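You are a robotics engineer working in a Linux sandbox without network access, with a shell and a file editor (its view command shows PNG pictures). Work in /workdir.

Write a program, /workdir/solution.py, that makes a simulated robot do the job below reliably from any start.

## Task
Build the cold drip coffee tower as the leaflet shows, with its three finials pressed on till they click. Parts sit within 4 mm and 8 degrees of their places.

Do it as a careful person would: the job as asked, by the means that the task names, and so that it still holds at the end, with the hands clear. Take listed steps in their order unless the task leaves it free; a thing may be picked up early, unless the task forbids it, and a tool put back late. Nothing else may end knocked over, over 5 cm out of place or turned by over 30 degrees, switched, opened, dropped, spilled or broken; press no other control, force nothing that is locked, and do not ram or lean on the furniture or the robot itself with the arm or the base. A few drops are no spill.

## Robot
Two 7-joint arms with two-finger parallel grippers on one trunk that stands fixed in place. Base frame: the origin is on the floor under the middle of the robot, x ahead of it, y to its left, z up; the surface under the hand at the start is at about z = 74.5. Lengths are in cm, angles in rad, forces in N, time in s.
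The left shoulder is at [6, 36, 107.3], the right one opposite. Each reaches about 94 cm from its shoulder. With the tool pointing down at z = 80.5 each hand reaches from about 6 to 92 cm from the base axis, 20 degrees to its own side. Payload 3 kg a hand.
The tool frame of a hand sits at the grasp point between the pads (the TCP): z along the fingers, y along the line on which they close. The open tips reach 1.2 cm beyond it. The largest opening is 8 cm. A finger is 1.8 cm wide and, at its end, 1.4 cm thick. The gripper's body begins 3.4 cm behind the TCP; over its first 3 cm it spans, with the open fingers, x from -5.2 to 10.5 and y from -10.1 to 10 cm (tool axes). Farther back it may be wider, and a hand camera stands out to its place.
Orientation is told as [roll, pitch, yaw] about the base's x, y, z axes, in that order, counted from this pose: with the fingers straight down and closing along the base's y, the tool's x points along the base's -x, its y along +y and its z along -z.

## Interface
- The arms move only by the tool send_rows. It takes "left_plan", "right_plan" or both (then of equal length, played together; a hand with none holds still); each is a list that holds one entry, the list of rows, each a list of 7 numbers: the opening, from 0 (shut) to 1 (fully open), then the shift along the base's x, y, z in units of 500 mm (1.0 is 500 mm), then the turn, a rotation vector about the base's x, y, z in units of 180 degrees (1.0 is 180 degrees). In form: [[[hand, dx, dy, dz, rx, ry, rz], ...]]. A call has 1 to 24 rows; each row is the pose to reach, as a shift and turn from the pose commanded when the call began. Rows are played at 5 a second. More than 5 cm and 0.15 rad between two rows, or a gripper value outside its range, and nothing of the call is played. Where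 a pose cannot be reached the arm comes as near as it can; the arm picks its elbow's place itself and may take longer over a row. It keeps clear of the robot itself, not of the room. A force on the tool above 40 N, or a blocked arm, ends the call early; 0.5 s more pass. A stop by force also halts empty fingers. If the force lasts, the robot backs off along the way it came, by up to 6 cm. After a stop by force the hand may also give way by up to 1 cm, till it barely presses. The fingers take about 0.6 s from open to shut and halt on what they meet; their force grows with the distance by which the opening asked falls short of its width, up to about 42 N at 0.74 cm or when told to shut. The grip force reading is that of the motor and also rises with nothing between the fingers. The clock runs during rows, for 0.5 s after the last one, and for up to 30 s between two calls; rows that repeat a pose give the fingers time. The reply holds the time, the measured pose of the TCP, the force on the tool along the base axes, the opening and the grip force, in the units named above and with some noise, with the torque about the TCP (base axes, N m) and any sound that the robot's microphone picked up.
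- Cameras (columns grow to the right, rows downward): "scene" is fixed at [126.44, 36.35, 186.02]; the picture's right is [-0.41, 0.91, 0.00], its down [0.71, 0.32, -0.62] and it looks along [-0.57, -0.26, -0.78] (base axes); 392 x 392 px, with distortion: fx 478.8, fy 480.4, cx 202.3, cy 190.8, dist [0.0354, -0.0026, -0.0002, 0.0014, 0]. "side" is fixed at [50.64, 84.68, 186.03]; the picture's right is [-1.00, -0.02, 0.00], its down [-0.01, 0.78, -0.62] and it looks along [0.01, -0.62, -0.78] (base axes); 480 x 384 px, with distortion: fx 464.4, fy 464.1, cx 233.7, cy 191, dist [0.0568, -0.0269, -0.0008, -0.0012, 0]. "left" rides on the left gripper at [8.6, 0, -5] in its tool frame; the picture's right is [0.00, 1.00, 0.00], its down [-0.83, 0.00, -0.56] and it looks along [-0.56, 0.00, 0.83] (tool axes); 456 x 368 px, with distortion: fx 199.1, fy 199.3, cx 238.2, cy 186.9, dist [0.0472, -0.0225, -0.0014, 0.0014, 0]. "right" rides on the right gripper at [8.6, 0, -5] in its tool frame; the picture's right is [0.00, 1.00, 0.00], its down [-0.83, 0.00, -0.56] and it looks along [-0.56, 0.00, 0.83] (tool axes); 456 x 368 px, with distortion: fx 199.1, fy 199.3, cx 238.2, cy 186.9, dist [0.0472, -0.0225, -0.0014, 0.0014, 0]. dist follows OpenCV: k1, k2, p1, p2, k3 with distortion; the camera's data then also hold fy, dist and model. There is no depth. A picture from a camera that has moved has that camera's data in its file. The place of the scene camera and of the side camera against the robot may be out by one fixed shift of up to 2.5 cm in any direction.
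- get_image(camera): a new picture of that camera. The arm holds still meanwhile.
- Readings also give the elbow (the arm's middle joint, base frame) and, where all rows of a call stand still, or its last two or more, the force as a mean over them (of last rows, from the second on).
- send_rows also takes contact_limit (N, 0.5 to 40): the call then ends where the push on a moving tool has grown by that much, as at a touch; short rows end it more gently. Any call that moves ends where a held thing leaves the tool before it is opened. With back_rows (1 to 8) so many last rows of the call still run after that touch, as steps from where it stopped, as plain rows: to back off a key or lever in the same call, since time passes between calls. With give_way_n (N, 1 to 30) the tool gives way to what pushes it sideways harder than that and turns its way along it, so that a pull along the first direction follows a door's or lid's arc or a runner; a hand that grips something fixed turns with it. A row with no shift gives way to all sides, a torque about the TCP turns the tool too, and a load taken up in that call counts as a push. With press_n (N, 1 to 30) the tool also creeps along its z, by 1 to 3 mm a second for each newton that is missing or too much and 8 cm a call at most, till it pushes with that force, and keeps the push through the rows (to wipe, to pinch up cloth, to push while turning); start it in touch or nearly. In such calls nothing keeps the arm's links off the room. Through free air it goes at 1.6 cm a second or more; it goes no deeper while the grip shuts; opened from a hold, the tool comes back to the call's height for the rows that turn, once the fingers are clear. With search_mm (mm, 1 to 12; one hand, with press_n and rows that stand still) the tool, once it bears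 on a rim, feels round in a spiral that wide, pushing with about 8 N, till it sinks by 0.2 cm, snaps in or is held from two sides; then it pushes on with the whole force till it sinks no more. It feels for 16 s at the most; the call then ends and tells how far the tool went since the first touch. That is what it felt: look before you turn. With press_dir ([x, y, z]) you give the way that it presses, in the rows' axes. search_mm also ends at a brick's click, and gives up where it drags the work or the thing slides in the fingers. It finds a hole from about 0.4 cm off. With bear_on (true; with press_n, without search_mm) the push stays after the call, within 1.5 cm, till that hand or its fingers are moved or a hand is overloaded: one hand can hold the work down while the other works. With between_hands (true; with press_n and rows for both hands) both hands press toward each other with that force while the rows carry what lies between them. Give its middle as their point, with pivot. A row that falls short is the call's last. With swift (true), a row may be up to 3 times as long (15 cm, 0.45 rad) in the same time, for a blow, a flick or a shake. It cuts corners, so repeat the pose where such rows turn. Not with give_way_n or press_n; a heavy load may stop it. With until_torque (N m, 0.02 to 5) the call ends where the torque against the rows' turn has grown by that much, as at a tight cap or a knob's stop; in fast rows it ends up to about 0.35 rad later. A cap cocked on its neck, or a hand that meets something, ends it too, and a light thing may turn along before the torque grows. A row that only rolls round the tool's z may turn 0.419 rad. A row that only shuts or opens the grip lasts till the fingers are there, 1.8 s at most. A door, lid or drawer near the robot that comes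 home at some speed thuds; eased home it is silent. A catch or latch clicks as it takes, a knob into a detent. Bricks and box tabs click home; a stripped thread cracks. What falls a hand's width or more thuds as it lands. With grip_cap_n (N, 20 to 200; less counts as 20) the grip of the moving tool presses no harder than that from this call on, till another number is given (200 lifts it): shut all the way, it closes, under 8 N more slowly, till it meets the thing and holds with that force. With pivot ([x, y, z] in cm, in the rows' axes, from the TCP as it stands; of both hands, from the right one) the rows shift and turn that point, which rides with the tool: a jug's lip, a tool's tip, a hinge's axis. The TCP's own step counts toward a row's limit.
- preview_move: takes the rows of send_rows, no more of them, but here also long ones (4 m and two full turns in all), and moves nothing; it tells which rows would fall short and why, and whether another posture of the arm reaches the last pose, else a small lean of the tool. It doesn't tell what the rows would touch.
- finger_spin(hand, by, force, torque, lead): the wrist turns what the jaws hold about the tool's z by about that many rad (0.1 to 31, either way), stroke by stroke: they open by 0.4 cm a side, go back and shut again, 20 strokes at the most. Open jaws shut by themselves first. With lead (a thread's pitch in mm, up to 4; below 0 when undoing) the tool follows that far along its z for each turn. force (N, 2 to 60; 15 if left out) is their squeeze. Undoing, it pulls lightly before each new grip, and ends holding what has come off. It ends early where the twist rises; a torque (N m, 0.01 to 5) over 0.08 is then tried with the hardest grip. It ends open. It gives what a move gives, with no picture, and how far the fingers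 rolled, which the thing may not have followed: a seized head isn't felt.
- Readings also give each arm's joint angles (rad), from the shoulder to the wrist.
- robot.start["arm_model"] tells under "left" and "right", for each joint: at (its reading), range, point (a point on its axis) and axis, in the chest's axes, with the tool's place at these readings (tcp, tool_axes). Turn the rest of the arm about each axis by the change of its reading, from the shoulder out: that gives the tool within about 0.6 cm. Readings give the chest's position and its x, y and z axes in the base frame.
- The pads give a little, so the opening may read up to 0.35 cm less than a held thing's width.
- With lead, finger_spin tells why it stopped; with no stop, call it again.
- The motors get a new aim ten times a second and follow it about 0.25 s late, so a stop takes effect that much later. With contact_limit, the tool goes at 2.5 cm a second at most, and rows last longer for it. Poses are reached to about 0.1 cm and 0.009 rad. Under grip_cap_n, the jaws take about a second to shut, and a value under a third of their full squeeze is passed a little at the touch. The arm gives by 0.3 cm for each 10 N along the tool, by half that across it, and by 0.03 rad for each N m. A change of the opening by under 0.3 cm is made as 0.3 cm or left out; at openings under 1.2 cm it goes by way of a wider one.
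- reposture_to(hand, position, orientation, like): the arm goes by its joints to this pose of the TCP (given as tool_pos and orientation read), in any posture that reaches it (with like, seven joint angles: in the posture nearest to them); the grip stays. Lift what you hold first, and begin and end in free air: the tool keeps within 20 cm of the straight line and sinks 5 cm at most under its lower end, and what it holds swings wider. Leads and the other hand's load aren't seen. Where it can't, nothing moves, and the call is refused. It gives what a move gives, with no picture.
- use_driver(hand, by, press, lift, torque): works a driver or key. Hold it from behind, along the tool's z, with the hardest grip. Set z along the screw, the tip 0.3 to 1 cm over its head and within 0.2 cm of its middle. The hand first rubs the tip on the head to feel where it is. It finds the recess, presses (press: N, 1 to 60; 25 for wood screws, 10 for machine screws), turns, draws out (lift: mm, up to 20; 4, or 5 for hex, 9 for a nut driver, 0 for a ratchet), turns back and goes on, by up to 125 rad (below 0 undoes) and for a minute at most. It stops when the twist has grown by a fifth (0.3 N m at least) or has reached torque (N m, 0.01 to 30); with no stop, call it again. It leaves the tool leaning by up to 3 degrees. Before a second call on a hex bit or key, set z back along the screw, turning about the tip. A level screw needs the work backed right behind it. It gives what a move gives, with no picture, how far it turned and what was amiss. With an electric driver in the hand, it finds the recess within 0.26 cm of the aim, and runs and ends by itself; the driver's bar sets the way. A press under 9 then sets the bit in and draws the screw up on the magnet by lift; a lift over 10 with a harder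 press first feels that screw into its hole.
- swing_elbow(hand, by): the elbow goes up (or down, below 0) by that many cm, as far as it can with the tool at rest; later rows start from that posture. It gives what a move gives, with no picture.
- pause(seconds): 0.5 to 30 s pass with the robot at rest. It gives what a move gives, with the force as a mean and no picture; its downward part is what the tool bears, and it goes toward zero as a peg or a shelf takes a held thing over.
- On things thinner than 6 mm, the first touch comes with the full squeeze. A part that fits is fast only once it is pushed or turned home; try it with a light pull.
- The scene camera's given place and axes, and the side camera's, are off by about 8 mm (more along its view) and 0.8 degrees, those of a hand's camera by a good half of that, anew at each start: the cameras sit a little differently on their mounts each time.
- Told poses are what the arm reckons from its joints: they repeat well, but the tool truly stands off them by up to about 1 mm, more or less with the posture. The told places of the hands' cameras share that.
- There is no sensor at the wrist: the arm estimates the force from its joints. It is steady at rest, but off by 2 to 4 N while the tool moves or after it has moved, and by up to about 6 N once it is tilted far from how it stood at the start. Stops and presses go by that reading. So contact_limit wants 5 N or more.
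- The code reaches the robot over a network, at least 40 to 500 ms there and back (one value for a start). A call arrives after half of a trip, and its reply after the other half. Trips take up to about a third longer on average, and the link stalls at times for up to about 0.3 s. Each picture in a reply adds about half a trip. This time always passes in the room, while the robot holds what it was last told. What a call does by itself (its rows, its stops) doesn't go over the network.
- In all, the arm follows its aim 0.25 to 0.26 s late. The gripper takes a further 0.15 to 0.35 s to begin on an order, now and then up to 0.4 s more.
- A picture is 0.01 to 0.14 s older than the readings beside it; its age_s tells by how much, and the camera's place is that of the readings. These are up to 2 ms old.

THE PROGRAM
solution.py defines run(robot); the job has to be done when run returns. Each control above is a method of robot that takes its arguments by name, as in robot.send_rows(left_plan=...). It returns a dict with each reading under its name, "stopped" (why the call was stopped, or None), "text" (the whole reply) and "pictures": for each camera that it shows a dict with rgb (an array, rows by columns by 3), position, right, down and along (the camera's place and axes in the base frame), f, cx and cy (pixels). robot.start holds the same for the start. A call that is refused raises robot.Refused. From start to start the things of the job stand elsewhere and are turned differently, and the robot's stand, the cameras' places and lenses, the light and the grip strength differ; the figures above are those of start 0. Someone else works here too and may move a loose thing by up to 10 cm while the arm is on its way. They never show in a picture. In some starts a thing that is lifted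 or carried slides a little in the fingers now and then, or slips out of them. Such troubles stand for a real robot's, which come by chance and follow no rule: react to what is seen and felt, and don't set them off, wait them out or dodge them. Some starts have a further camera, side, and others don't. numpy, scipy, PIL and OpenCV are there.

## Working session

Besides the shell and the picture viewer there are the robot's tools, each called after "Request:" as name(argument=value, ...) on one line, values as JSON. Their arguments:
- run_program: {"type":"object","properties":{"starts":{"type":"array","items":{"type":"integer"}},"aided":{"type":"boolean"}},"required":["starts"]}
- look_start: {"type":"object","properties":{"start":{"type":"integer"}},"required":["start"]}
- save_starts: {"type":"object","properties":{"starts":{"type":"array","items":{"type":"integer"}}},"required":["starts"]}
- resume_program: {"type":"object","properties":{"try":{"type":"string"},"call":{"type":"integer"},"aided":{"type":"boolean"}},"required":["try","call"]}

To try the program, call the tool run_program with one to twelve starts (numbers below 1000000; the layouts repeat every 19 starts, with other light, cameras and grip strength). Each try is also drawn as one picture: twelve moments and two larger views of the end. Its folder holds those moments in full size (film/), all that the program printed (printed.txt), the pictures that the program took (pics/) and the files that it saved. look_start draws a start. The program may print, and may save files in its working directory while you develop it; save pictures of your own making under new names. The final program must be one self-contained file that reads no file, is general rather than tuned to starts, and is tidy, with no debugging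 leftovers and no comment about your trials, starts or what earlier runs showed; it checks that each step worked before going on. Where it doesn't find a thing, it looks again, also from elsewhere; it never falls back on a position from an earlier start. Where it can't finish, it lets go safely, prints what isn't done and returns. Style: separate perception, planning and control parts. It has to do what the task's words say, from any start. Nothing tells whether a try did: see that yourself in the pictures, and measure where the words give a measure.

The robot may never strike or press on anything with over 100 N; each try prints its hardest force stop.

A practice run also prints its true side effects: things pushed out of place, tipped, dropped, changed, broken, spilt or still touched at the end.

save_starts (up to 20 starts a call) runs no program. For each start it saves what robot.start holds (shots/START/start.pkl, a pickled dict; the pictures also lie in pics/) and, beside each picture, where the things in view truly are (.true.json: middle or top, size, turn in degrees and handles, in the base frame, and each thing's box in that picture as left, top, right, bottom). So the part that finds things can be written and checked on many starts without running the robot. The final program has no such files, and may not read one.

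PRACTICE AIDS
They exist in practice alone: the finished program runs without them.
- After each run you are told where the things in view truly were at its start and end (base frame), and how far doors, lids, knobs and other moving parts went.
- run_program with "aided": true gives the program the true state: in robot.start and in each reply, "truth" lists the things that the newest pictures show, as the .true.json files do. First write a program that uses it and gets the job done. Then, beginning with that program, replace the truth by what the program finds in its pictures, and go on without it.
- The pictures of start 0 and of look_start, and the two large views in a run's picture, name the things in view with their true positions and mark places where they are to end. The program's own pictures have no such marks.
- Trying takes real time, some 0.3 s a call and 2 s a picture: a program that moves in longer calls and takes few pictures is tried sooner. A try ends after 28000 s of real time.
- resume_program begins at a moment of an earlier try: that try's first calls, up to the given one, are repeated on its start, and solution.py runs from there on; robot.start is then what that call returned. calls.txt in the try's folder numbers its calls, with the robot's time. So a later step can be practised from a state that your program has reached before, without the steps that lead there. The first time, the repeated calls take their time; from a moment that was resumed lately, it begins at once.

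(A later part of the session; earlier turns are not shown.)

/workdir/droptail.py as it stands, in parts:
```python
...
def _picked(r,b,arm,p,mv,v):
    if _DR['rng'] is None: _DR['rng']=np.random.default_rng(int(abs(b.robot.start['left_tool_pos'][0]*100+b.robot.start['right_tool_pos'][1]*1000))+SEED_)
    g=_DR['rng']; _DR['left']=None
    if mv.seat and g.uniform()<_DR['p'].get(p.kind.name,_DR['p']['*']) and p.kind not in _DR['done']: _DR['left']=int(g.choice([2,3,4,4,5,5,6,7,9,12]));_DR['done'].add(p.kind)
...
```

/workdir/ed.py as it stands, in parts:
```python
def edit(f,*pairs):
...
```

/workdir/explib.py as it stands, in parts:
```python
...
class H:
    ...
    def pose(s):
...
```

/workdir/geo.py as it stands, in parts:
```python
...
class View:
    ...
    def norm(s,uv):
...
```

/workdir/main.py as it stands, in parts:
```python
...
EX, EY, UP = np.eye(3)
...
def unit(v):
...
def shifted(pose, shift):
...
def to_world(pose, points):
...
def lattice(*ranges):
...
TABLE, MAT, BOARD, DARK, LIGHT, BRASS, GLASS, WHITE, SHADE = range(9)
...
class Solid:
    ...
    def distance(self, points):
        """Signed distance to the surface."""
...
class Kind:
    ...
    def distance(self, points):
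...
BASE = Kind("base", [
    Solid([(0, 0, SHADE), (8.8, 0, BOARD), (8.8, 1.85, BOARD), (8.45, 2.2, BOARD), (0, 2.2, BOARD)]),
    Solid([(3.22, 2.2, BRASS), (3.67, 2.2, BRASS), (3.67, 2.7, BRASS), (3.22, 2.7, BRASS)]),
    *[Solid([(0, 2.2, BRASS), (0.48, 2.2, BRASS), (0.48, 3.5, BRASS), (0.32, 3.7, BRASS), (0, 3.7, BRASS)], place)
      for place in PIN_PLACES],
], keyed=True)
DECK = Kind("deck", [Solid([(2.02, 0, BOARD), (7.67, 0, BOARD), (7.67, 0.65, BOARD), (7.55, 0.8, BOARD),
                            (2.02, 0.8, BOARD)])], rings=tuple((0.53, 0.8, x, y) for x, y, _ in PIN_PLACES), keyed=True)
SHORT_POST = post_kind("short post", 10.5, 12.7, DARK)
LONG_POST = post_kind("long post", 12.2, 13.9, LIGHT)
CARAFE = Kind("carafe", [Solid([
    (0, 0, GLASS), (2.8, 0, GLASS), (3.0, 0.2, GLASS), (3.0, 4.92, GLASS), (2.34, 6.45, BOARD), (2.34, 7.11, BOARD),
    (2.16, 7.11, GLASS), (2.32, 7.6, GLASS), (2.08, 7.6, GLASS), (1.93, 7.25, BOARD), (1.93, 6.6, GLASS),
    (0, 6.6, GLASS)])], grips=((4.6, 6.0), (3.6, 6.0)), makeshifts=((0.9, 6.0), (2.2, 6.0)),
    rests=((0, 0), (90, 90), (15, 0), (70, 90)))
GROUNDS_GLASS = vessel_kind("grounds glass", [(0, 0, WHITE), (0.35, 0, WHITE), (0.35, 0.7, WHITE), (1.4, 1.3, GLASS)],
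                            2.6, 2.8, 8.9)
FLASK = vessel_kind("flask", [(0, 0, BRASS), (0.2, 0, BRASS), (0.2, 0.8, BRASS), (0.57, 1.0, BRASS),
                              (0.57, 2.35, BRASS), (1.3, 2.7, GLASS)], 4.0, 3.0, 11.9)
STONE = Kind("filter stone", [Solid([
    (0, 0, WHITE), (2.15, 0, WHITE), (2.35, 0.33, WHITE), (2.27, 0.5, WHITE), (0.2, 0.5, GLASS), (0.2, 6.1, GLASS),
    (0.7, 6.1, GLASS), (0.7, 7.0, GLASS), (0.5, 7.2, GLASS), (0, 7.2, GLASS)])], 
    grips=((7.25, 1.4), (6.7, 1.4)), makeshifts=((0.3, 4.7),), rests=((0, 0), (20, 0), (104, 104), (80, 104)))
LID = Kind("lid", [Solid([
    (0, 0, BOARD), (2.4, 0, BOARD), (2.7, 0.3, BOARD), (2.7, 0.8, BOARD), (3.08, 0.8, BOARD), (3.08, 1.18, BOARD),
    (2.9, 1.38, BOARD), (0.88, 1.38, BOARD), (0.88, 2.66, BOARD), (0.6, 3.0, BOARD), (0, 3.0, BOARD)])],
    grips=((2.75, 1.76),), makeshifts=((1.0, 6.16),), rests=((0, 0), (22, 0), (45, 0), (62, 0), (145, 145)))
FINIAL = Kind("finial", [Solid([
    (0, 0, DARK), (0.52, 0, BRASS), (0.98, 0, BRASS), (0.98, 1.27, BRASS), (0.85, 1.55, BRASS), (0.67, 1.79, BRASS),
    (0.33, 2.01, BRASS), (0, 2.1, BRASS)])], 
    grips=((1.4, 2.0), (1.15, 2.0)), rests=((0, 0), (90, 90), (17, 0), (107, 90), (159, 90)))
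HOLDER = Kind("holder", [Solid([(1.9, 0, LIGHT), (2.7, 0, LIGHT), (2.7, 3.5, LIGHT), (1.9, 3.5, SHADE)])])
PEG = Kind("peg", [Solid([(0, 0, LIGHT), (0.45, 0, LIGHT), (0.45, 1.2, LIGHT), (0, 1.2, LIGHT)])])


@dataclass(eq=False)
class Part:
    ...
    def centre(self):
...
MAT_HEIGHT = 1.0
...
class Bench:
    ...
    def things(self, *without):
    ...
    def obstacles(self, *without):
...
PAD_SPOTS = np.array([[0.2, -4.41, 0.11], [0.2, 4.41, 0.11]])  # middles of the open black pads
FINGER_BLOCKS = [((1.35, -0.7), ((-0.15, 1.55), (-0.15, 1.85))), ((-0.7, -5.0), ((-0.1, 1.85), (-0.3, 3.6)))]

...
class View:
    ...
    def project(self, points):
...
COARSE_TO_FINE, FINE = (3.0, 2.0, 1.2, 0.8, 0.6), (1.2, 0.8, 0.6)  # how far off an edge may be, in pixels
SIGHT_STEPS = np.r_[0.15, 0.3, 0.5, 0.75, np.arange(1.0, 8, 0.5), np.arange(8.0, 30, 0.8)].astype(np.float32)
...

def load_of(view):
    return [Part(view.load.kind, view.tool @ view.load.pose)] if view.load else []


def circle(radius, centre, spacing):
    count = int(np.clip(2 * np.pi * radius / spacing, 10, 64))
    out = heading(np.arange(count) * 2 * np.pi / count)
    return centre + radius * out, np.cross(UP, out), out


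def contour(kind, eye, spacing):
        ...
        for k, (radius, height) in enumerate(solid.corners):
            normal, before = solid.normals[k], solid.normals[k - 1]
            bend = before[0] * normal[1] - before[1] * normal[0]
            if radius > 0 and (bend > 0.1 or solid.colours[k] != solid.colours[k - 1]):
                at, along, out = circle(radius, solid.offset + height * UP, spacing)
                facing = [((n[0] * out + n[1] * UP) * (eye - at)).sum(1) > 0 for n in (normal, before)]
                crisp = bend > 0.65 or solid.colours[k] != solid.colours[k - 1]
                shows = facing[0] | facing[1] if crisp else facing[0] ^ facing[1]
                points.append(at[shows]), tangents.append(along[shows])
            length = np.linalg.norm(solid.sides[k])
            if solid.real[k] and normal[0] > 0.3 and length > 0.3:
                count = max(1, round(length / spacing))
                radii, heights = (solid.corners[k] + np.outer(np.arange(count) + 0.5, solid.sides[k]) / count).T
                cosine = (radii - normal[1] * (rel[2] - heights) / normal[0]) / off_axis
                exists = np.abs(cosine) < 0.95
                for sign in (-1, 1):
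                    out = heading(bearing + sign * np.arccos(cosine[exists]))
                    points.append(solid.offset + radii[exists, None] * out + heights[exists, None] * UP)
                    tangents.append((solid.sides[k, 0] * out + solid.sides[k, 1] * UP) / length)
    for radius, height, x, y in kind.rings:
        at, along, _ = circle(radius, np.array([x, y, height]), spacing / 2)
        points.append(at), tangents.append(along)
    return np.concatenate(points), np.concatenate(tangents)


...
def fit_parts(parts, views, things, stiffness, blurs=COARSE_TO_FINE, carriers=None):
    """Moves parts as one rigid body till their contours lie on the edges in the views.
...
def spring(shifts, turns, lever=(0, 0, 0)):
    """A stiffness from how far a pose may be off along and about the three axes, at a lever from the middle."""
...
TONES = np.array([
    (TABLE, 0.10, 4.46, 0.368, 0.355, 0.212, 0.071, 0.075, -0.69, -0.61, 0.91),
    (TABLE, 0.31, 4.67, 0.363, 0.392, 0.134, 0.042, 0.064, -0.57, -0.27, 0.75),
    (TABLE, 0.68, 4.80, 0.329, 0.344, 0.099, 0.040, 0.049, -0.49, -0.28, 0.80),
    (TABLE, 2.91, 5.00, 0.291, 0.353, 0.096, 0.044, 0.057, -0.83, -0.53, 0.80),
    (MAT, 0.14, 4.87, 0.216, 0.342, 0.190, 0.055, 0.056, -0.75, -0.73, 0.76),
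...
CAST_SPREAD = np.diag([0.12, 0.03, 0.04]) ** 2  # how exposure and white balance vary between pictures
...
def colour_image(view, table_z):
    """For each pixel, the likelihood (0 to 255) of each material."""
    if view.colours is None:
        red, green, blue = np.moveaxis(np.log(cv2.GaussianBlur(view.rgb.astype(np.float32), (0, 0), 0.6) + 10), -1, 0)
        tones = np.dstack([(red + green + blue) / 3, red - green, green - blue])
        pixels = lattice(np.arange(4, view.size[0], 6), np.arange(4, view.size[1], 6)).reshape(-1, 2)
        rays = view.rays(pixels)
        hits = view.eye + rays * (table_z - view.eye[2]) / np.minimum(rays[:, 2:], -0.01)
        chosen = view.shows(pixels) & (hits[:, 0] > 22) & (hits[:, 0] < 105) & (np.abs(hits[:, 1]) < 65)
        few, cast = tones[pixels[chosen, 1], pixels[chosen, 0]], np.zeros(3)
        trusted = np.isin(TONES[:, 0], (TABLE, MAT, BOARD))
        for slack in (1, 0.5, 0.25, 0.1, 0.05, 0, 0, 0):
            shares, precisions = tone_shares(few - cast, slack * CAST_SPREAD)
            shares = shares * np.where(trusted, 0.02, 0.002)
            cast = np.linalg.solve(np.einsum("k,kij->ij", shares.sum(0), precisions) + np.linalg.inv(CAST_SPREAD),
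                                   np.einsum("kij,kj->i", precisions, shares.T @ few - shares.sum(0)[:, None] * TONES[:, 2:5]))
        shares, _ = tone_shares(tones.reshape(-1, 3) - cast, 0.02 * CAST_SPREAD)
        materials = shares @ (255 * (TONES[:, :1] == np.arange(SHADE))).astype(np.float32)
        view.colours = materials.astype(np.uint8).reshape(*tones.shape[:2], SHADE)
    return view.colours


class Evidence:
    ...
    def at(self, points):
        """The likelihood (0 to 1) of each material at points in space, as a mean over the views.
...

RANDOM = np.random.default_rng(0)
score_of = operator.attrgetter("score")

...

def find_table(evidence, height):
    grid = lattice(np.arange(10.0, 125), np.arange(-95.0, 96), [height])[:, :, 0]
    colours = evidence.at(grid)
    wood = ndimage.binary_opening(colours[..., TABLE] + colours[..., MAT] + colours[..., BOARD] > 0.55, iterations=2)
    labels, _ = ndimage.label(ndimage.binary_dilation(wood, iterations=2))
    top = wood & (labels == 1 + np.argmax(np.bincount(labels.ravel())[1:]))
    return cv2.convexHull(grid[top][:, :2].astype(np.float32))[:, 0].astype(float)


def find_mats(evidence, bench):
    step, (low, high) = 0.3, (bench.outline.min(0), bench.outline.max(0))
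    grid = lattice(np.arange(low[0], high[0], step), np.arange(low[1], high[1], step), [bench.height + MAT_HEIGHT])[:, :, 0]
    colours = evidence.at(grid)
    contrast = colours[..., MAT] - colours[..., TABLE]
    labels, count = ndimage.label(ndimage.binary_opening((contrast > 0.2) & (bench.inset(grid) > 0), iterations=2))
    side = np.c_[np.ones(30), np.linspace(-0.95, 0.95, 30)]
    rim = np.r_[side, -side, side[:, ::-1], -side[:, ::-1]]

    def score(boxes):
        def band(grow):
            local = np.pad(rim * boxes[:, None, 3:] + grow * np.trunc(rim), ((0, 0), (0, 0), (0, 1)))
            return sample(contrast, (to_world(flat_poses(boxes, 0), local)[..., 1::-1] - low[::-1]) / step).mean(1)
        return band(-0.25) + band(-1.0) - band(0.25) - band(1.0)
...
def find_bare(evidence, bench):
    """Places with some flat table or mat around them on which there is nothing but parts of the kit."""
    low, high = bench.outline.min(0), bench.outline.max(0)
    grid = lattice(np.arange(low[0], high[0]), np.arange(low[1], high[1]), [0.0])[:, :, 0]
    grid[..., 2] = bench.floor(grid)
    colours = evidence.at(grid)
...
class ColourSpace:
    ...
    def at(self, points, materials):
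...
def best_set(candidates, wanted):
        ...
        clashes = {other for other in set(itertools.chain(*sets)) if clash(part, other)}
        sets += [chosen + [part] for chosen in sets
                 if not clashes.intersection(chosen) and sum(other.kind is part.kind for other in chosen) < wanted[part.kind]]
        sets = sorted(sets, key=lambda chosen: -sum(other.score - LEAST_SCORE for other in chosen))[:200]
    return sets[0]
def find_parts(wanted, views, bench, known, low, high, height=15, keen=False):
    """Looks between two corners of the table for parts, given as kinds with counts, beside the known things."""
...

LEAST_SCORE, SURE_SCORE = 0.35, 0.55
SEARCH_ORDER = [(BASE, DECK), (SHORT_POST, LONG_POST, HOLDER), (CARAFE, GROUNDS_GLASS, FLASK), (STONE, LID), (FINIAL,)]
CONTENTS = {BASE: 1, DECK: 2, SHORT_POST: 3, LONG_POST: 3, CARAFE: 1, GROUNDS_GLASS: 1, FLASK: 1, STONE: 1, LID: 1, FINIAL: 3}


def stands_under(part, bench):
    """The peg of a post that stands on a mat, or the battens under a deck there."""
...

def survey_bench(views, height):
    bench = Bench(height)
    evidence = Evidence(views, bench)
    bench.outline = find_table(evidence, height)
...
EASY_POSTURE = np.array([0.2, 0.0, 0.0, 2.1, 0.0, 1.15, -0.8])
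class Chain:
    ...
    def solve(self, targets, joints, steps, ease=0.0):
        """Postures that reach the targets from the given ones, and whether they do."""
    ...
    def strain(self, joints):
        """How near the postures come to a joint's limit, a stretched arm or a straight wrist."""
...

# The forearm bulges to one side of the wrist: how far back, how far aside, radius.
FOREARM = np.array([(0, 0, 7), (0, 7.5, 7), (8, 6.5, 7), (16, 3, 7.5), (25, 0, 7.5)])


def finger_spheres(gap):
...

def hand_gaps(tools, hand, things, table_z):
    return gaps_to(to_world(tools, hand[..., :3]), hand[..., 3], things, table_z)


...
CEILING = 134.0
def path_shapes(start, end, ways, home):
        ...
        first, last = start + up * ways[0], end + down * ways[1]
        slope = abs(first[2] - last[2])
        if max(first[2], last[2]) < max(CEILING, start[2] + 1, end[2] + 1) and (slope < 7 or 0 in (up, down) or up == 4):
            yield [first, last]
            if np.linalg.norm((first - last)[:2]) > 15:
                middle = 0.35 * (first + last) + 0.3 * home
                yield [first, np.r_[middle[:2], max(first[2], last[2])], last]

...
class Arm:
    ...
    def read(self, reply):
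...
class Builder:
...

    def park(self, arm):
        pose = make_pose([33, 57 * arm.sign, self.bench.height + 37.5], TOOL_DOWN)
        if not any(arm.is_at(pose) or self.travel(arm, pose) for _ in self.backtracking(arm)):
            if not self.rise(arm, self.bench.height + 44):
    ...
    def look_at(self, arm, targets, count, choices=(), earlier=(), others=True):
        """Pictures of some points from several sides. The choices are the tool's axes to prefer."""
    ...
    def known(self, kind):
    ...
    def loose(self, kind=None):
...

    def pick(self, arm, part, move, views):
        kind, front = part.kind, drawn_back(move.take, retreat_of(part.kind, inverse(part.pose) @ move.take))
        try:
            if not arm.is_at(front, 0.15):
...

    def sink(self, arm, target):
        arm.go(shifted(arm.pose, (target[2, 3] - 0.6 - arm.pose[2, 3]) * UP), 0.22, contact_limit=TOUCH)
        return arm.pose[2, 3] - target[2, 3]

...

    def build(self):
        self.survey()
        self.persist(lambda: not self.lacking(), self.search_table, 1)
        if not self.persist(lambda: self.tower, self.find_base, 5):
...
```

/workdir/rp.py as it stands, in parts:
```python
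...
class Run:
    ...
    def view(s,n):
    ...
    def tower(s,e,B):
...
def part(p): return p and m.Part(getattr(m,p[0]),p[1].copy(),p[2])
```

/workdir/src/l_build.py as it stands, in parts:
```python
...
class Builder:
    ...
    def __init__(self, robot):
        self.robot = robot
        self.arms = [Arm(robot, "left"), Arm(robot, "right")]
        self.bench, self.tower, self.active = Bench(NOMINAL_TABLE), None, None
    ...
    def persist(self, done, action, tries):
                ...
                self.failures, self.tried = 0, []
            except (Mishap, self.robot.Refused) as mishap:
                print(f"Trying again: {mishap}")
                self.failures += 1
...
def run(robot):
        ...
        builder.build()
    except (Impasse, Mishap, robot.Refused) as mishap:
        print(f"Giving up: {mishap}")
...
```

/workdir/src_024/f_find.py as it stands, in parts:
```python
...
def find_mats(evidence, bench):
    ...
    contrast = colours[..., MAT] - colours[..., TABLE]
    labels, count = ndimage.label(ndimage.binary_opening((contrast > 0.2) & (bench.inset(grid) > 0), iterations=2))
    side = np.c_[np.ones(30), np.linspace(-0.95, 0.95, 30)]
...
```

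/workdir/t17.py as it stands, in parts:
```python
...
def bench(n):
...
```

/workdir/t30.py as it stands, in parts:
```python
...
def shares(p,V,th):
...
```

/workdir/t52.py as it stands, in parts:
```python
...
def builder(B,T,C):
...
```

```bash
cd /workdir && cp -r src src_027b && awk 'length>120 {print FILENAME":"FNR": "$0}' src/*.py; grep -n ' $' src/*.py; python -m pyflakes main.py 2>&1 | head; python -m pycodestyle --max-line-length=120 main.py 2>&1 | head -5; cat ed.py
```

```text
src/c_cam.py:62:                 corners = [(x, side * (self.gap / 2 + y), z) for x in (-1.05, 1.05) for z, ys in zip(depths, widths) for y in ys]
src/d_fit.py:16:             steps = SIGHT_STEPS[(SIGHT_STEPS > along[near].min() - thing.reach) & (SIGHT_STEPS < along[near].max() + thing.reach)]
src/d_fit.py:93:     strips = pixels[:, None, None] + offsets[:, None, None] * across[:, None, None] + np.array([[-1.0], [0], [1]]) * along[:, None, None]
src/e_col.py:29: TONE_COVARIANCES = np.array([np.outer(t[5:8], t[5:8]) * [[1, t[8], t[9]], [t[8], 1, t[10]], [t[9], t[10], 1]] for t in TONES])
src/e_col.py:62:                                    np.einsum("kij,kj->i", precisions, shares.T @ few - shares.sum(0)[:, None] * TONES[:, 2:5]))
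src/e_col.py:93:         _, hull = cv2.intersectConvexConvex(hull, np.float32([[-1.4, -1.2], [1.4, -1.2], [1.4, 1.2], [-1.4, 1.2]])) if len(hull) > 2 else (0, None)
src/f_find.py:34:     grid = lattice(np.arange(low[0], high[0], step), np.arange(low[1], high[1], step), [bench.height + MAT_HEIGHT])[:, :, 0]
src/f_find.py:73:                   lattice([0.8], np.arange(-20.0, 21, 2))[0], lattice(np.arange(2.0, 20, 2), [-20.2, 20.2]).reshape(-1, 2)]
src/f_find.py:113:         likeness = ndimage.gaussian_filter(likeness, (width, width, min(width, 0.3 * kind.height / self.step)), mode="nearest")
src/f_find.py:115:         peaks = np.argwhere((best == ndimage.maximum_filter(best, int(2 * max(kind.radius, 1.5) / self.step) | 1)) & (best > 0.08))
src/f_find.py:266:         hull = cv2.convexHull(view.project(to_world(part.pose, kind.skin + 0.5 * kind.normals)).astype(np.float32))[:, 0]
src/f_find.py:267:         rim = np.concatenate([np.linspace(a, b, 1 + int(np.linalg.norm(a - b)), False) for a, b in zip(hull, np.roll(hull, -1, 0))])
src/f_find.py:366:         motion, edges = fit_parts([Part(FINIAL, pose)], views, things, spring(0.15, 0.4 * wobble + 0.002), COARSE_TO_FINE[1:])
src/f_find.py:392:                  if not clashes.intersection(chosen) and sum(other.kind is part.kind for other in chosen) < wanted[part.kind]]
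src/f_find.py:428: CONTENTS = {BASE: 1, DECK: 2, SHORT_POST: 3, LONG_POST: 3, CARAFE: 1, GROUNDS_GLASS: 1, FLASK: 1, STONE: 1, LID: 1, FINIAL: 3}
src/f_find.py:448:     found = find_parts({**CONTENTS, HOLDER: 2}, views, bench, bench.things(), bench.outline.min(0), bench.outline.max(0))
src/g_track.py:157:         return np.concatenate([guide.part.pose[:3, 3] + guide.kind.height * UP + 0.3 * ring[::3] for guide in seat.supports])
src/h_kin.py:45:             change = drift + (columns @ np.linalg.solve(columns.transpose(0, 2, 1) @ columns + 2e-3 * np.eye(6), error[..., None]))[..., 0]
src/i_clear.py:78:     costs = 1.5 * chain.strain(joints) + 2 * np.exp(-gaps) + 0.06 * across + 0.03 * (joints[:, 6] - EASY_POSTURE[6]) ** 2
src/i_clear.py:93:         if max(first[2], last[2]) < max(CEILING, start[2] + 1, end[2] + 1) and (slope < 7 or 0 in (up, down) or up == 4):
src/i_clear.py:102:     return itertools.product(*[[UP] + [unit(0.1 * UP - pose[:3, 2])] * int(pose[2, 2] > -0.99) for pose in (start, end)])
src/i_clear.py:143:     free = np.min([hand_gaps(shifted(tools, -sag * UP), hand, bench.obstacles(), bench.height) for sag in sags], (0, 2)) > 2
src/l_build.py:125:         return self.look_at(arm, np.r_[centre[:2], self.bench.height + 3] + around, 4, [arm.pose[:3, :3]] * bool(arm.load))
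src/l_build.py:160:         return {kind: count - len(self.known(kind)) for kind, count in CONTENTS.items() if len(self.known(kind)) < count}
src/l_build.py:560:         strays = [part for part in self.loose() if part is self.errand or self.tower.distance(part.centre) < BASE.radius]
src/b_kit.py:132:    (0.7, 6.1, GLASS), (0.7, 7.0, GLASS), (0.5, 7.2, GLASS), (0, 7.2, GLASS)])], 
src/b_kit.py:140:    (0.33, 2.01, BRASS), (0, 2.1, BRASS)])], 
python3.13: No module named pyflakes
python3.13: No module named pycodestyle
def edit(f,*pairs):
    s=open(f).read()
    for a,b in pairs:
        assert s.count(a)==1,(f,s.count(a),a)
        s=s.replace(a,b)
    open(f,'w').write(s)
def between(f,a,b,new):
    s=open(f).read(); i=s.index(a); j=s.index(b,i) if b else len(s)
    open(f,'w').write(s[:i]+new+s[j:])
```

```bash
cd /workdir && cat > e60.py <<'EOF'
from ed import edit, between
edit('src/b_kit.py',
("(0.5, 7.2, GLASS), (0, 7.2, GLASS)])], \n","(0.5, 7.2, GLASS), (0, 7.2, GLASS)])],\n"),
("(0, 2.1, BRASS)])], \n","(0, 2.1, BRASS)])],\n"),
('''(0.45, 1.2, LIGHT), (0, 1.2, LIGHT)])])
''','''(0.45, 1.2, LIGHT), (0, 1.2, LIGHT)])])
CONTENTS = {BASE: 1, DECK: 2, SHORT_POST: 3, LONG_POST: 3, CARAFE: 1, GROUNDS_GLASS: 1, FLASK: 1, STONE: 1, LID: 1,
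            FINIAL: 3}
'''),
)
edit('src/c_cam.py',
('''                corners = [(x, side * (self.gap / 2 + y), z) for x in (-1.05, 1.05) for z, ys in zip(depths, widths) for y in ys]
''','''                corners = [(x, side * (self.gap / 2 + y), z)
                           for x in (-1.05, 1.05) for z, ys in zip(depths, widths) for y in ys]
'''),
('''FINGER_BLOCKS = [''','''# Two blocks that cover a finger: the z of their ends, and at each end how far they reach outwards from the pad.
FINGER_BLOCKS = ['''),
)
edit('src/d_fit.py',
('''            steps = SIGHT_STEPS[(SIGHT_STEPS > along[near].min() - thing.reach) & (SIGHT_STEPS < along[near].max() + thing.reach)]
            steps = np.minimum(steps, lengths[near, None] - 2)
''','''            first, last = along[near].min() - thing.reach, along[near].max() + thing.reach
            steps = np.minimum(SIGHT_STEPS[(SIGHT_STEPS > first) & (SIGHT_STEPS < last)], lengths[near, None] - 2)
'''),
('''    strips = pixels[:, None, None] + offsets[:, None, None] * across[:, None, None] + np.array([[-1.0], [0], [1]]) * along[:, None, None]
''','''    lines = pixels[:, None] + offsets[:, None] * across[:, None]
    strips = lines[:, :, None] + np.array([[-1.0], [0], [1]]) * along[:, None, None]
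'''),
('''                points.append(at[shows]), tangents.append(along[shows])
''','''                points.append(at[shows])
                tangents.append(along[shows])
'''),
('''        points.append(at), tangents.append(along)
''','''        points.append(at)
        tangents.append(along)
'''),
('''def load_of(view):
''','''def load_of(view):
    """The part that the hand held when the picture was taken, as a list."""
'''),
('''def circle(radius, centre, spacing):
''','''def circle(radius, centre, spacing):
    """Points on a level circle, with their tangents and their outward directions."""
'''),
)
edit('src/e_col.py',
('''TONE_COVARIANCES = np.array([np.outer(t[5:8], t[5:8]) * [[1, t[8], t[9]], [t[8], 1, t[10]], [t[9], t[10], 1]] for t in TONES])
''','''TONE_COVARIANCES = np.array([np.outer(spreads, spreads) * [[1, a, b], [a, 1, c], [b, c, 1]]
                             for spreads, (a, b, c) in zip(TONES[:, 5:8], TONES[:, 8:])])
'''),
('''            cast = np.linalg.solve(np.einsum("k,kij->ij", shares.sum(0), precisions) + np.linalg.inv(CAST_SPREAD),
                                   np.einsum("kij,kj->i", precisions, shares.T @ few - shares.sum(0)[:, None] * TONES[:, 2:5]))
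''','''            deviations = shares.T @ few - shares.sum(0)[:, None] * TONES[:, 2:5]
            cast = np.linalg.solve(np.einsum("k,kij->ij", shares.sum(0), precisions) + np.linalg.inv(CAST_SPREAD),
                                   np.einsum("kij,kj->i", precisions, deviations))
'''),
('''        _, hull = cv2.intersectConvexConvex(hull, np.float32([[-1.4, -1.2], [1.4, -1.2], [1.4, 1.2], [-1.4, 1.2]])) if len(hull) > 2 else (0, None)
''','''        frame = np.float32([[-1.4, -1.2], [1.4, -1.2], [1.4, 1.2], [-1.4, 1.2]])
        hull = cv2.intersectConvexConvex(hull, frame)[1] if len(hull) > 2 else None
'''),
)
edit('src/f_find.py',
('''RANDOM = np.random.default_rng(0)
score_of''','''LEAST_SCORE, SURE_SCORE = 0.35, 0.55
SEARCH_ORDER = [(BASE, DECK), (SHORT_POST, LONG_POST, HOLDER), (CARAFE, GROUNDS_GLASS, FLASK), (STONE, LID), (FINIAL,)]
RANDOM = np.random.default_rng(0)
score_of'''),
('''LEAST_SCORE, SURE_SCORE = 0.35, 0.55
SEARCH_ORDER = [(BASE, DECK), (SHORT_POST, LONG_POST, HOLDER), (CARAFE, GROUNDS_GLASS, FLASK), (STONE, LID), (FINIAL,)]
CONTENTS = {BASE: 1, DECK: 2, SHORT_POST: 3, LONG_POST: 3, CARAFE: 1, GROUNDS_GLASS: 1, FLASK: 1, STONE: 1, LID: 1, FINIAL: 3}


''',''),
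('''def find_table(evidence, height):
''','''def find_table(evidence, height):
    """The corners of the table's outline."""
'''),
('''def find_mats(evidence, bench):
''','''def find_mats(evidence, bench):
    """The mats are pale rectangles on the table."""
'''),
('''    grid = lattice(np.arange(low[0], high[0], step), np.arange(low[1], high[1], step), [bench.height + MAT_HEIGHT])[:, :, 0]
''','''    xs, ys = (np.arange(a, b, step) for a, b in zip(low, high))
    grid = lattice(xs, ys, [bench.height + MAT_HEIGHT])[:, :, 0]
'''),
('''                  lattice([0.8], np.arange(-20.0, 21, 2))[0], lattice(np.arange(2.0, 20, 2), [-20.2, 20.2]).reshape(-1, 2)]
''','''                  lattice([0.8], np.arange(-20.0, 21, 2)).reshape(-1, 2),
                  lattice(np.arange(2.0, 20, 2), [-20.2, 20.2]).reshape(-1, 2)]
'''),
('''        likeness = ndimage.gaussian_filter(likeness, (width, width, min(width, 0.3 * kind.height / self.step)), mode="nearest")
        best, layer = likeness.max(2), likeness.argmax(2)
        peaks = np.argwhere((best == ndimage.maximum_filter(best, int(2 * max(kind.radius, 1.5) / self.step) | 1)) & (best > 0.08))
''','''        blur = (width, width, min(width, 0.3 * kind.height / self.step))
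        likeness = ndimage.gaussian_filter(likeness, blur, mode="nearest")
        best, layer = likeness.max(2), likeness.argmax(2)
        window = int(2 * max(kind.radius, 1.5) / self.step) | 1
        peaks = np.argwhere((best == ndimage.maximum_filter(best, window)) & (best > 0.08))
'''),
('''        hull = cv2.convexHull(view.project(to_world(part.pose, kind.skin + 0.5 * kind.normals)).astype(np.float32))[:, 0]
        rim = np.concatenate([np.linspace(a, b, 1 + int(np.linalg.norm(a - b)), False) for a, b in zip(hull, np.roll(hull, -1, 0))])
''','''        shell = to_world(part.pose, kind.skin + 0.5 * kind.normals)
        hull = cv2.convexHull(view.project(shell).astype(np.float32))[:, 0]
        rim = np.concatenate([np.linspace(a, b, 1 + int(np.linalg.norm(a - b)), False)
                              for a, b in zip(hull, np.roll(hull, -1, 0))])
'''),
('''        motion, edges = fit_parts([Part(FINIAL, pose)], views, things, spring(0.15, 0.4 * wobble + 0.002), COARSE_TO_FINE[1:])
''','''        stiffness = spring(0.15, 0.4 * wobble + 0.002)
        motion, edges = fit_parts([Part(FINIAL, pose)], views, things, stiffness, COARSE_TO_FINE[1:])
'''),
('''        sets += [chosen + [part] for chosen in sets
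                 if not clashes.intersection(chosen) and sum(other.kind is part.kind for other in chosen) < wanted[part.kind]]
''','''        sets += [chosen + [part] for chosen in sets if not clashes.intersection(chosen)
                 and sum(other.kind is part.kind for other in chosen) < wanted[part.kind]]
'''),
('''    found = find_parts({**CONTENTS, HOLDER: 2}, views, bench, bench.things(), bench.outline.min(0), bench.outline.max(0))
''','''    low, high = bench.outline.min(0), bench.outline.max(0)
    found = find_parts({**CONTENTS, HOLDER: 2}, views, bench, bench.things(), low, high)
'''),
('''def survey_bench(views, height):
''','''def survey_bench(views, height):
    """All that the views show on a table of this height."""
'''),
)
edit('src/g_track.py',
('''        return np.concatenate([guide.part.pose[:3, 3] + guide.kind.height * UP + 0.3 * ring[::3] for guide in seat.supports])
''','''        tips = [guide.part.pose[:3, 3] + guide.kind.height * UP for guide in seat.supports]
        return np.concatenate([tip + 0.3 * ring[::3] for tip in tips])
'''),
)
edit('src/h_kin.py',
('''            change = drift + (columns @ np.linalg.solve(columns.transpose(0, 2, 1) @ columns + 2e-3 * np.eye(6), error[..., None]))[..., 0]
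''','''            damped = columns.transpose(0, 2, 1) @ columns + 2e-3 * np.eye(6)
            change = drift + (columns @ np.linalg.solve(damped, error[..., None]))[..., 0]
'''),
)
edit('src/i_clear.py',
('''    costs = 1.5 * chain.strain(joints) + 2 * np.exp(-gaps) + 0.06 * across + 0.03 * (joints[:, 6] - EASY_POSTURE[6]) ** 2
''','''    roll = joints[:, 6] - EASY_POSTURE[6]
    costs = 1.5 * chain.strain(joints) + 2 * np.exp(-gaps) + 0.06 * across + 0.03 * roll ** 2
'''),
('''        slope = abs(first[2] - last[2])
        if max(first[2], last[2]) < max(CEILING, start[2] + 1, end[2] + 1) and (slope < 7 or 0 in (up, down) or up == 4):
''','''        top, slope = max(first[2], last[2]), abs(first[2] - last[2])
        if top < max(CEILING, start[2] + 1, end[2] + 1) and (slope < 7 or 0 in (up, down) or up == 4):
'''),
('''np.r_[middle[:2], max(first[2], last[2])]''','''np.r_[middle[:2], top]'''),
('''    return itertools.product(*[[UP] + [unit(0.1 * UP - pose[:3, 2])] * int(pose[2, 2] > -0.99) for pose in (start, end)])
''','''    ways = [[UP, unit(0.1 * UP - pose[:3, 2])] if pose[2, 2] > -0.99 else [UP] for pose in (start, end)]
    return itertools.product(*ways)
'''),
('''    free = np.min([hand_gaps(shifted(tools, -sag * UP), hand, bench.obstacles(), bench.height) for sag in sags], (0, 2)) > 2
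''','''    gaps = [hand_gaps(shifted(tools, -sag * UP), hand, bench.obstacles(), bench.height) for sag in sags]
    free = np.min(gaps, (0, 2)) > 2
'''),
('''])


# The forearm bulges''','''])
# The forearm bulges'''),
('''def hand_gaps(tools, hand, things, table_z):
''','''def hand_gaps(tools, hand, things, table_z):
    """For each pose of the tool, the hand's gap to the table and to each thing."""
'''),
)
edit('src/l_build.py',
('''        return self.look_at(arm, np.r_[centre[:2], self.bench.height + 3] + around, 4, [arm.pose[:3, :3]] * bool(arm.load))
''','''        choices = [arm.pose[:3, :3]] if arm.load else []
        return self.look_at(arm, np.r_[centre[:2], self.bench.height + 3] + around, 4, choices)
'''),
('''        return {kind: count - len(self.known(kind)) for kind, count in CONTENTS.items() if len(self.known(kind)) < count}
''','''        """How many parts of each kind are not known to be anywhere."""
        counts = {kind: count - len(self.known(kind)) for kind, count in CONTENTS.items()}
        return {kind: count for kind, count in counts.items() if count > 0}
'''),
('''        strays = [part for part in self.loose() if part is self.errand or self.tower.distance(part.centre) < BASE.radius]
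''','''        strays = [part for part in self.loose()
                  if part is self.errand or self.tower.distance(part.centre) < BASE.radius]
'''),
('''    def park(self, arm):
''','''    def park(self, arm):
        """Takes an arm to its side of the robot, high over the table."""
'''),
('''    def pick(self, arm, part, move, views):
''','''    def pick(self, arm, part, move, views):
        """Takes the part that is in front of the open hand, and lifts it."""
'''),
('''    def sink(self, arm, target):
''','''    def sink(self, arm, target):
        """Goes down slowly to just below a pose, or till it touches. Gives how far above the pose it has stopped."""
'''),
('''    def build(self):
''','''    def build(self):
        """Takes the leaflet's steps in their order."""
'''),
)
# headers of one width
import glob,re
for f in glob.glob('src/*.py'):
    s=open(f).read()
    def h(m):
        t=m.group(1)+'# ---- '+m.group(2)+' '
        return t+'-'*(88-len(t))
    s=re.sub(r'(?m)^( *)# ---- (.*?) -+$',h,s)
    open(f,'w').write(s)
EOF
python e60.py && python mk.py && awk 'length>120 {print FILENAME":"FNR": "$0}' src/*.py; grep -n ' $' src/*.py
cat > unused.py <<'EOF'
import ast,re,collections
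s=open('main.py').read(); t=ast.parse(s)
names=collections.Counter(re.findall(r'[A-Za-z_][A-Za-z_0-9]*',re.sub(r'"""[\s\S]*?"""|#.*','',s)))
for n in ast.walk(t):
    if isinstance(n,(ast.FunctionDef,ast.ClassDef)) and names[n.name]<2: print('def',n.name)
    if isinstance(n,ast.Name) and isinstance(n.ctx,ast.Store) and names[n.id]<2 and n.id!='_': print('var',n.id,n.lineno)
    if isinstance(n,ast.Attribute) and isinstance(n.ctx,ast.Store) and names[n.attr]<2: print('attr',n.attr,n.lineno)
    if isinstance(n,ast.alias) and names[(n.asname or n.name)]<2: print('import',n.name)
for f in ast.walk(t):
    if isinstance(f,ast.FunctionDef):
        loads={n.id for n in ast.walk(f) if isinstance(n,ast.Name) and isinstance(n.ctx,ast.Load)}
        stores={n.id for n in ast.walk(f) if isinstance(n,ast.Name) and isinstance(n.ctx,ast.Store)}|{a.arg for a in f.args.args}
        for v in stores-loads-{'_','self'}: print('unused local',f.name,v)
EOF
python unused.py; grep -n '# ' main.py | grep -v '# ====' | cut -c1-170
```

```text
def run
def __post_init__
unused local find_mats count
22:# Geometry
102:# The kit
167:    rings: tuple = ()  # further circles that show as edges: radius, height, x, y
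168:    grips: tuple = ()  # where the jaws may close across the axis: height and width
169:    makeshifts: tuple = ()  # the same, but only good for putting the part by
170:    rests: tuple = ((0, 0),)  # tilts in degrees at which it may be let go on the table, and at which it then settles
171:    keyed: bool = False  # whether its turn about its own axis matters
182:        self.patches = [labels == label for label in np.unique(labels)]  # one for each colour of each solid
252:    score: float = 0.0  # how well the pictures bore this pose out, 0 to 1
320:    bare: np.ndarray = None  # places where the table or a mat was seen to be empty
322:    stands: list = field(default_factory=list)  # the pegs and battens on which posts and decks come
323:    hazes: list = field(default_factory=list)  # spaces anywhere within which a part may be
359:    place: np.ndarray  # of the part's origin, in the frame of the base
360:    entry: float = 0.0  # how far the part goes down from where it may first touch
361:    supports: tuple = ()  # the seats of the parts that guide it
427:# Perception
430:# ---- Cameras -------------------------------------------------------------------------
433:PAD_SPOTS = np.array([[0.2, -4.41, 0.11], [0.2, 4.41, 0.11]])  # middles of the open black pads
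434:# Two blocks that cover a finger: the z of their ends, and at each end how far they reach outwards from the pad.
458:        self.gap, self.load = gap, load  # the hand's opening, and the part in it with its pose in the tool
583:# ---- Fitting a part to the edges in pictures -----------------------------------------
585:COARSE_TO_FINE, FINE = (3.0, 2.0, 1.2, 0.8, 0.6), (1.2, 0.8, 0.6)  # how far off an edge may be, in pixels
738:# ---- Colours -------------------------------------------------------------------------
740:# Each material is a few bell curves over brightness, red against green and green against
741:# blue (all logarithmic): material, weight, three means, three spreads, three correlations.
768:CAST_SPREAD = np.diag([0.12, 0.03, 0.04]) ** 2  # how exposure and white balance vary between pictures
857:# ---- Finding the table, the mats, the leaflet and the parts --------------------------
1046:            plain[..., 0] = cv2.morphologyEx(plain[..., 0], cv2.MORPH_CLOSE, np.ones((4, 4)))  # no joints of planks
1127:        values[:, BOARD] += 0.7 * values[:, DARK]  # boards in shadow
1182:    slides = (-0.5, 0.5) if 0.25 < part.score < SURE_SCORE else ()  # one ring is easily taken for the next
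1320:# ---- Following known parts -----------------------------------------------------------
1322:LEAST_SHARE = 0.36  # of a contour that lies on edges where the part is truly there
1423:    sight = unit(CAMERA_IN_TOOL[:3, 3])  # a shift along the camera's line to the fingers hardly shows
1483:# Planning
1486:# ---- Kinematics ----------------------------------------------------------------------
1497:        self.limits[0, 3] = 0.62  # the controller treats a straighter elbow as stretched
1503:        self.mirror = np.sign((self.points[3] - self.points[4]) @ self.axes[4])  # the arms are mirror images
1578:# ---- Keeping clear -------------------------------------------------------------------
1580:FAR = 3.0  # gaps wider than this are all the same
1589:    spheres([-1.0, 1.0], np.linspace(-9.3, 9.3, 12), [4.4], 1.35),  # palm
1591:    spheres([0.0], [-8.5, 8.5], [11.0], 3.6),  # cable
1592:    spheres([-3.9], [-2.4, 0, 2.4], [5.4, 7.0], 1.8),  # box opposite the camera
1593:    spheres([9.0], [-0.9, 0.9], [6.5], 2.5),  # camera
1595:    spheres([0.0], [0.0], [12.5, 15.5], 5.0),  # flange
1599:# The forearm bulges to one side of the wrist: how far back, how far aside, radius.
1659:# ---- Paths ---------------------------------------------------------------------------
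1711:# ---- Places to look from -------------------------------------------------------------
1720:    sags = (0, 2.5) if load else (0,)  # a load may slide down in the fingers
1743:# ---- Grips and moves -----------------------------------------------------------------
1745:LIFT = 4.0  # how far a part is raised straight up from where it was
1746:DECK_SPAN = 5.8  # from the hole in a deck's middle to its rim
1762:    poses: np.ndarray  # of the tool, in the part's frame
1765:    sure: np.ndarray  # whether the part can be set into the tower with it
1851:    take: np.ndarray = None  # the tool's pose at the pick
1852:    width: float = 0.0  # of the part between the pads
1853:    goal: np.ndarray = None  # the part's pose at the end
1854:    seat: Seat = None  # None where the part is only put by
1855:    as_ball: bool = False  # a finial taken like an upright one, however it lies
2004:# Control
2024:        self.mount = np.eye(4)  # how the camera sits against its told place
2025:        self.offset = np.zeros(3)  # from the tool's reading to its place as the camera's data give it
2027:        self.load = None  # the part in the hand, with its pose in the tool's frame
2028:        self.source = None  # that part as it lay before
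2029:        self.width = 0.0  # of that part where it was taken
2030:        self.trail = []  # the paths by which it came
2031:        self.load_views = []  # the newest pictures since the part was taken
2131:TOUCH = 6.0  # the push at which a feeling move ends
2132:STRIDE, CARRYING_STRIDE = 4.0, 1.5  # in each row; a part that is dropped at speed would fly or roll far
2133:STRAY = 10.0  # how far someone else may move a thing
2136:                (45, 50, -70, 10), (45, 8, 60, 5), (66, 12, 50, 15)]  # x, y, yaw and pitch of the left hand
2146:        self.missing = []  # parts that have gone, where they were last
2147:        self.reachable = {}  # parts that the tower won't keep the hands from, and where they were then
2148:        self.errand = None  # the part for whose sake others are being taken away
2150:        self.failures = 0  # in a row
2151:        self.tried = []  # the moves that were begun meanwhile
2153:    # ---- Getting about ---------------------------------------------------------------
2227:    # ---- Looking ---------------------------------------------------------------------
2383:    # ---- Picking and placing ---------------------------------------------------------
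2618:    # ---- The job ---------------------------------------------------------------------
```

```bash
cd /workdir && cat > e61.py <<'EOF'
from ed import edit, between
edit('src/f_find.py',("labels, count = ndimage.label(ndimage.binary_opening((contrast","labels, _ = ndimage.label(ndimage.binary_opening((contrast"))
edit('src/l_build.py',
('''        self.robot = robot
        self.arms''','''        self.troubles = (Mishap, robot.Refused, ValueError, cv2.error)  # the last two where pictures allow no fit
        self.arms'''),
("except (Mishap, self.robot.Refused) as mishap:\n                print(f\"Trying","except self.troubles as mishap:\n                print(f\"Trying"),
("except (Mishap, self.robot.Refused) as mishap:\n                print(f\"The {arm","except self.troubles as mishap:\n                print(f\"The {arm"),
("except (Impasse, Mishap, robot.Refused) as mishap:","except (Impasse, *builder.troubles) as mishap:"),
)
EOF
python e61.py; grep -n 'self.robot\|b\.robot' src/l_build.py devtail.py droptail.py; sed -i 's/b\.robot\.start/b.arms[0].robot.start/g' droptail.py; python mk.py dev && python unused.py; export OMP_NUM_THREADS=1; sed -n 1,30p t14.py; (time timeout 500 python t14.py 3 12) 2>&1 | tail -20
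```

```text
droptail.py:5:    if _DR['rng'] is None: _DR['rng']=np.random.default_rng(int(abs(b.robot.start['left_tool_pos'][0]*100+b.robot.start['right_tool_pos'][1]*1000))+SEED_)
def run
def __post_init__
from dev import *
import time,sys
for n in map(int,sys.argv[1:]) if sys.argv[1:] else STARTS:
    S=survey(n);V=S['left']+S['right'];t=time.time();m.DBG=dbg if len(sys.argv)==2 else None
    B=m.survey_bench(V,74.5)
    print(n,'%.0fs'%(time.time()-t),report(B,tparts(truth(n))),'mats',np.array([(x.section[1,0],x.half_width) for x in B.mats]).ravel(),len(B.fixtures),flush=True)
3 17s bae:69/0.3 dek:75 68 sht:69 67 65 lot:62 58 56 cae:48/0.5/t18 grs:65/0.3/t47 flk:52/t91 fie:73 lid:63 fil:74/t16 70 67/0.3/t98 hor:47 36  mats [13.73 14.03 14.05 13.65] 3
Traceback (most recent call last):
  File "/workdir/t14.py", line 4, in <module>
    S=survey(n);V=S['left']+S['right'];t=time.time();m.DBG=dbg if len(sys.argv)==2 else None
  File "/workdir/dev.py", line 6, in survey
    L=pickle.load(open(f'/workdir/runs/009_start{n}/log.pkl','rb')); out={}
                  ~~~~^^^^^^^^^^^^^^^^^^^^^^^^^^^^^^^^^^^^^^^^^^^^
FileNotFoundError: [Errno 2] No such file or directory: '/workdir/runs/009_start12/log.pkl'

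real	0m17.907s
user	0m17.517s
sys	0m0.297s
```

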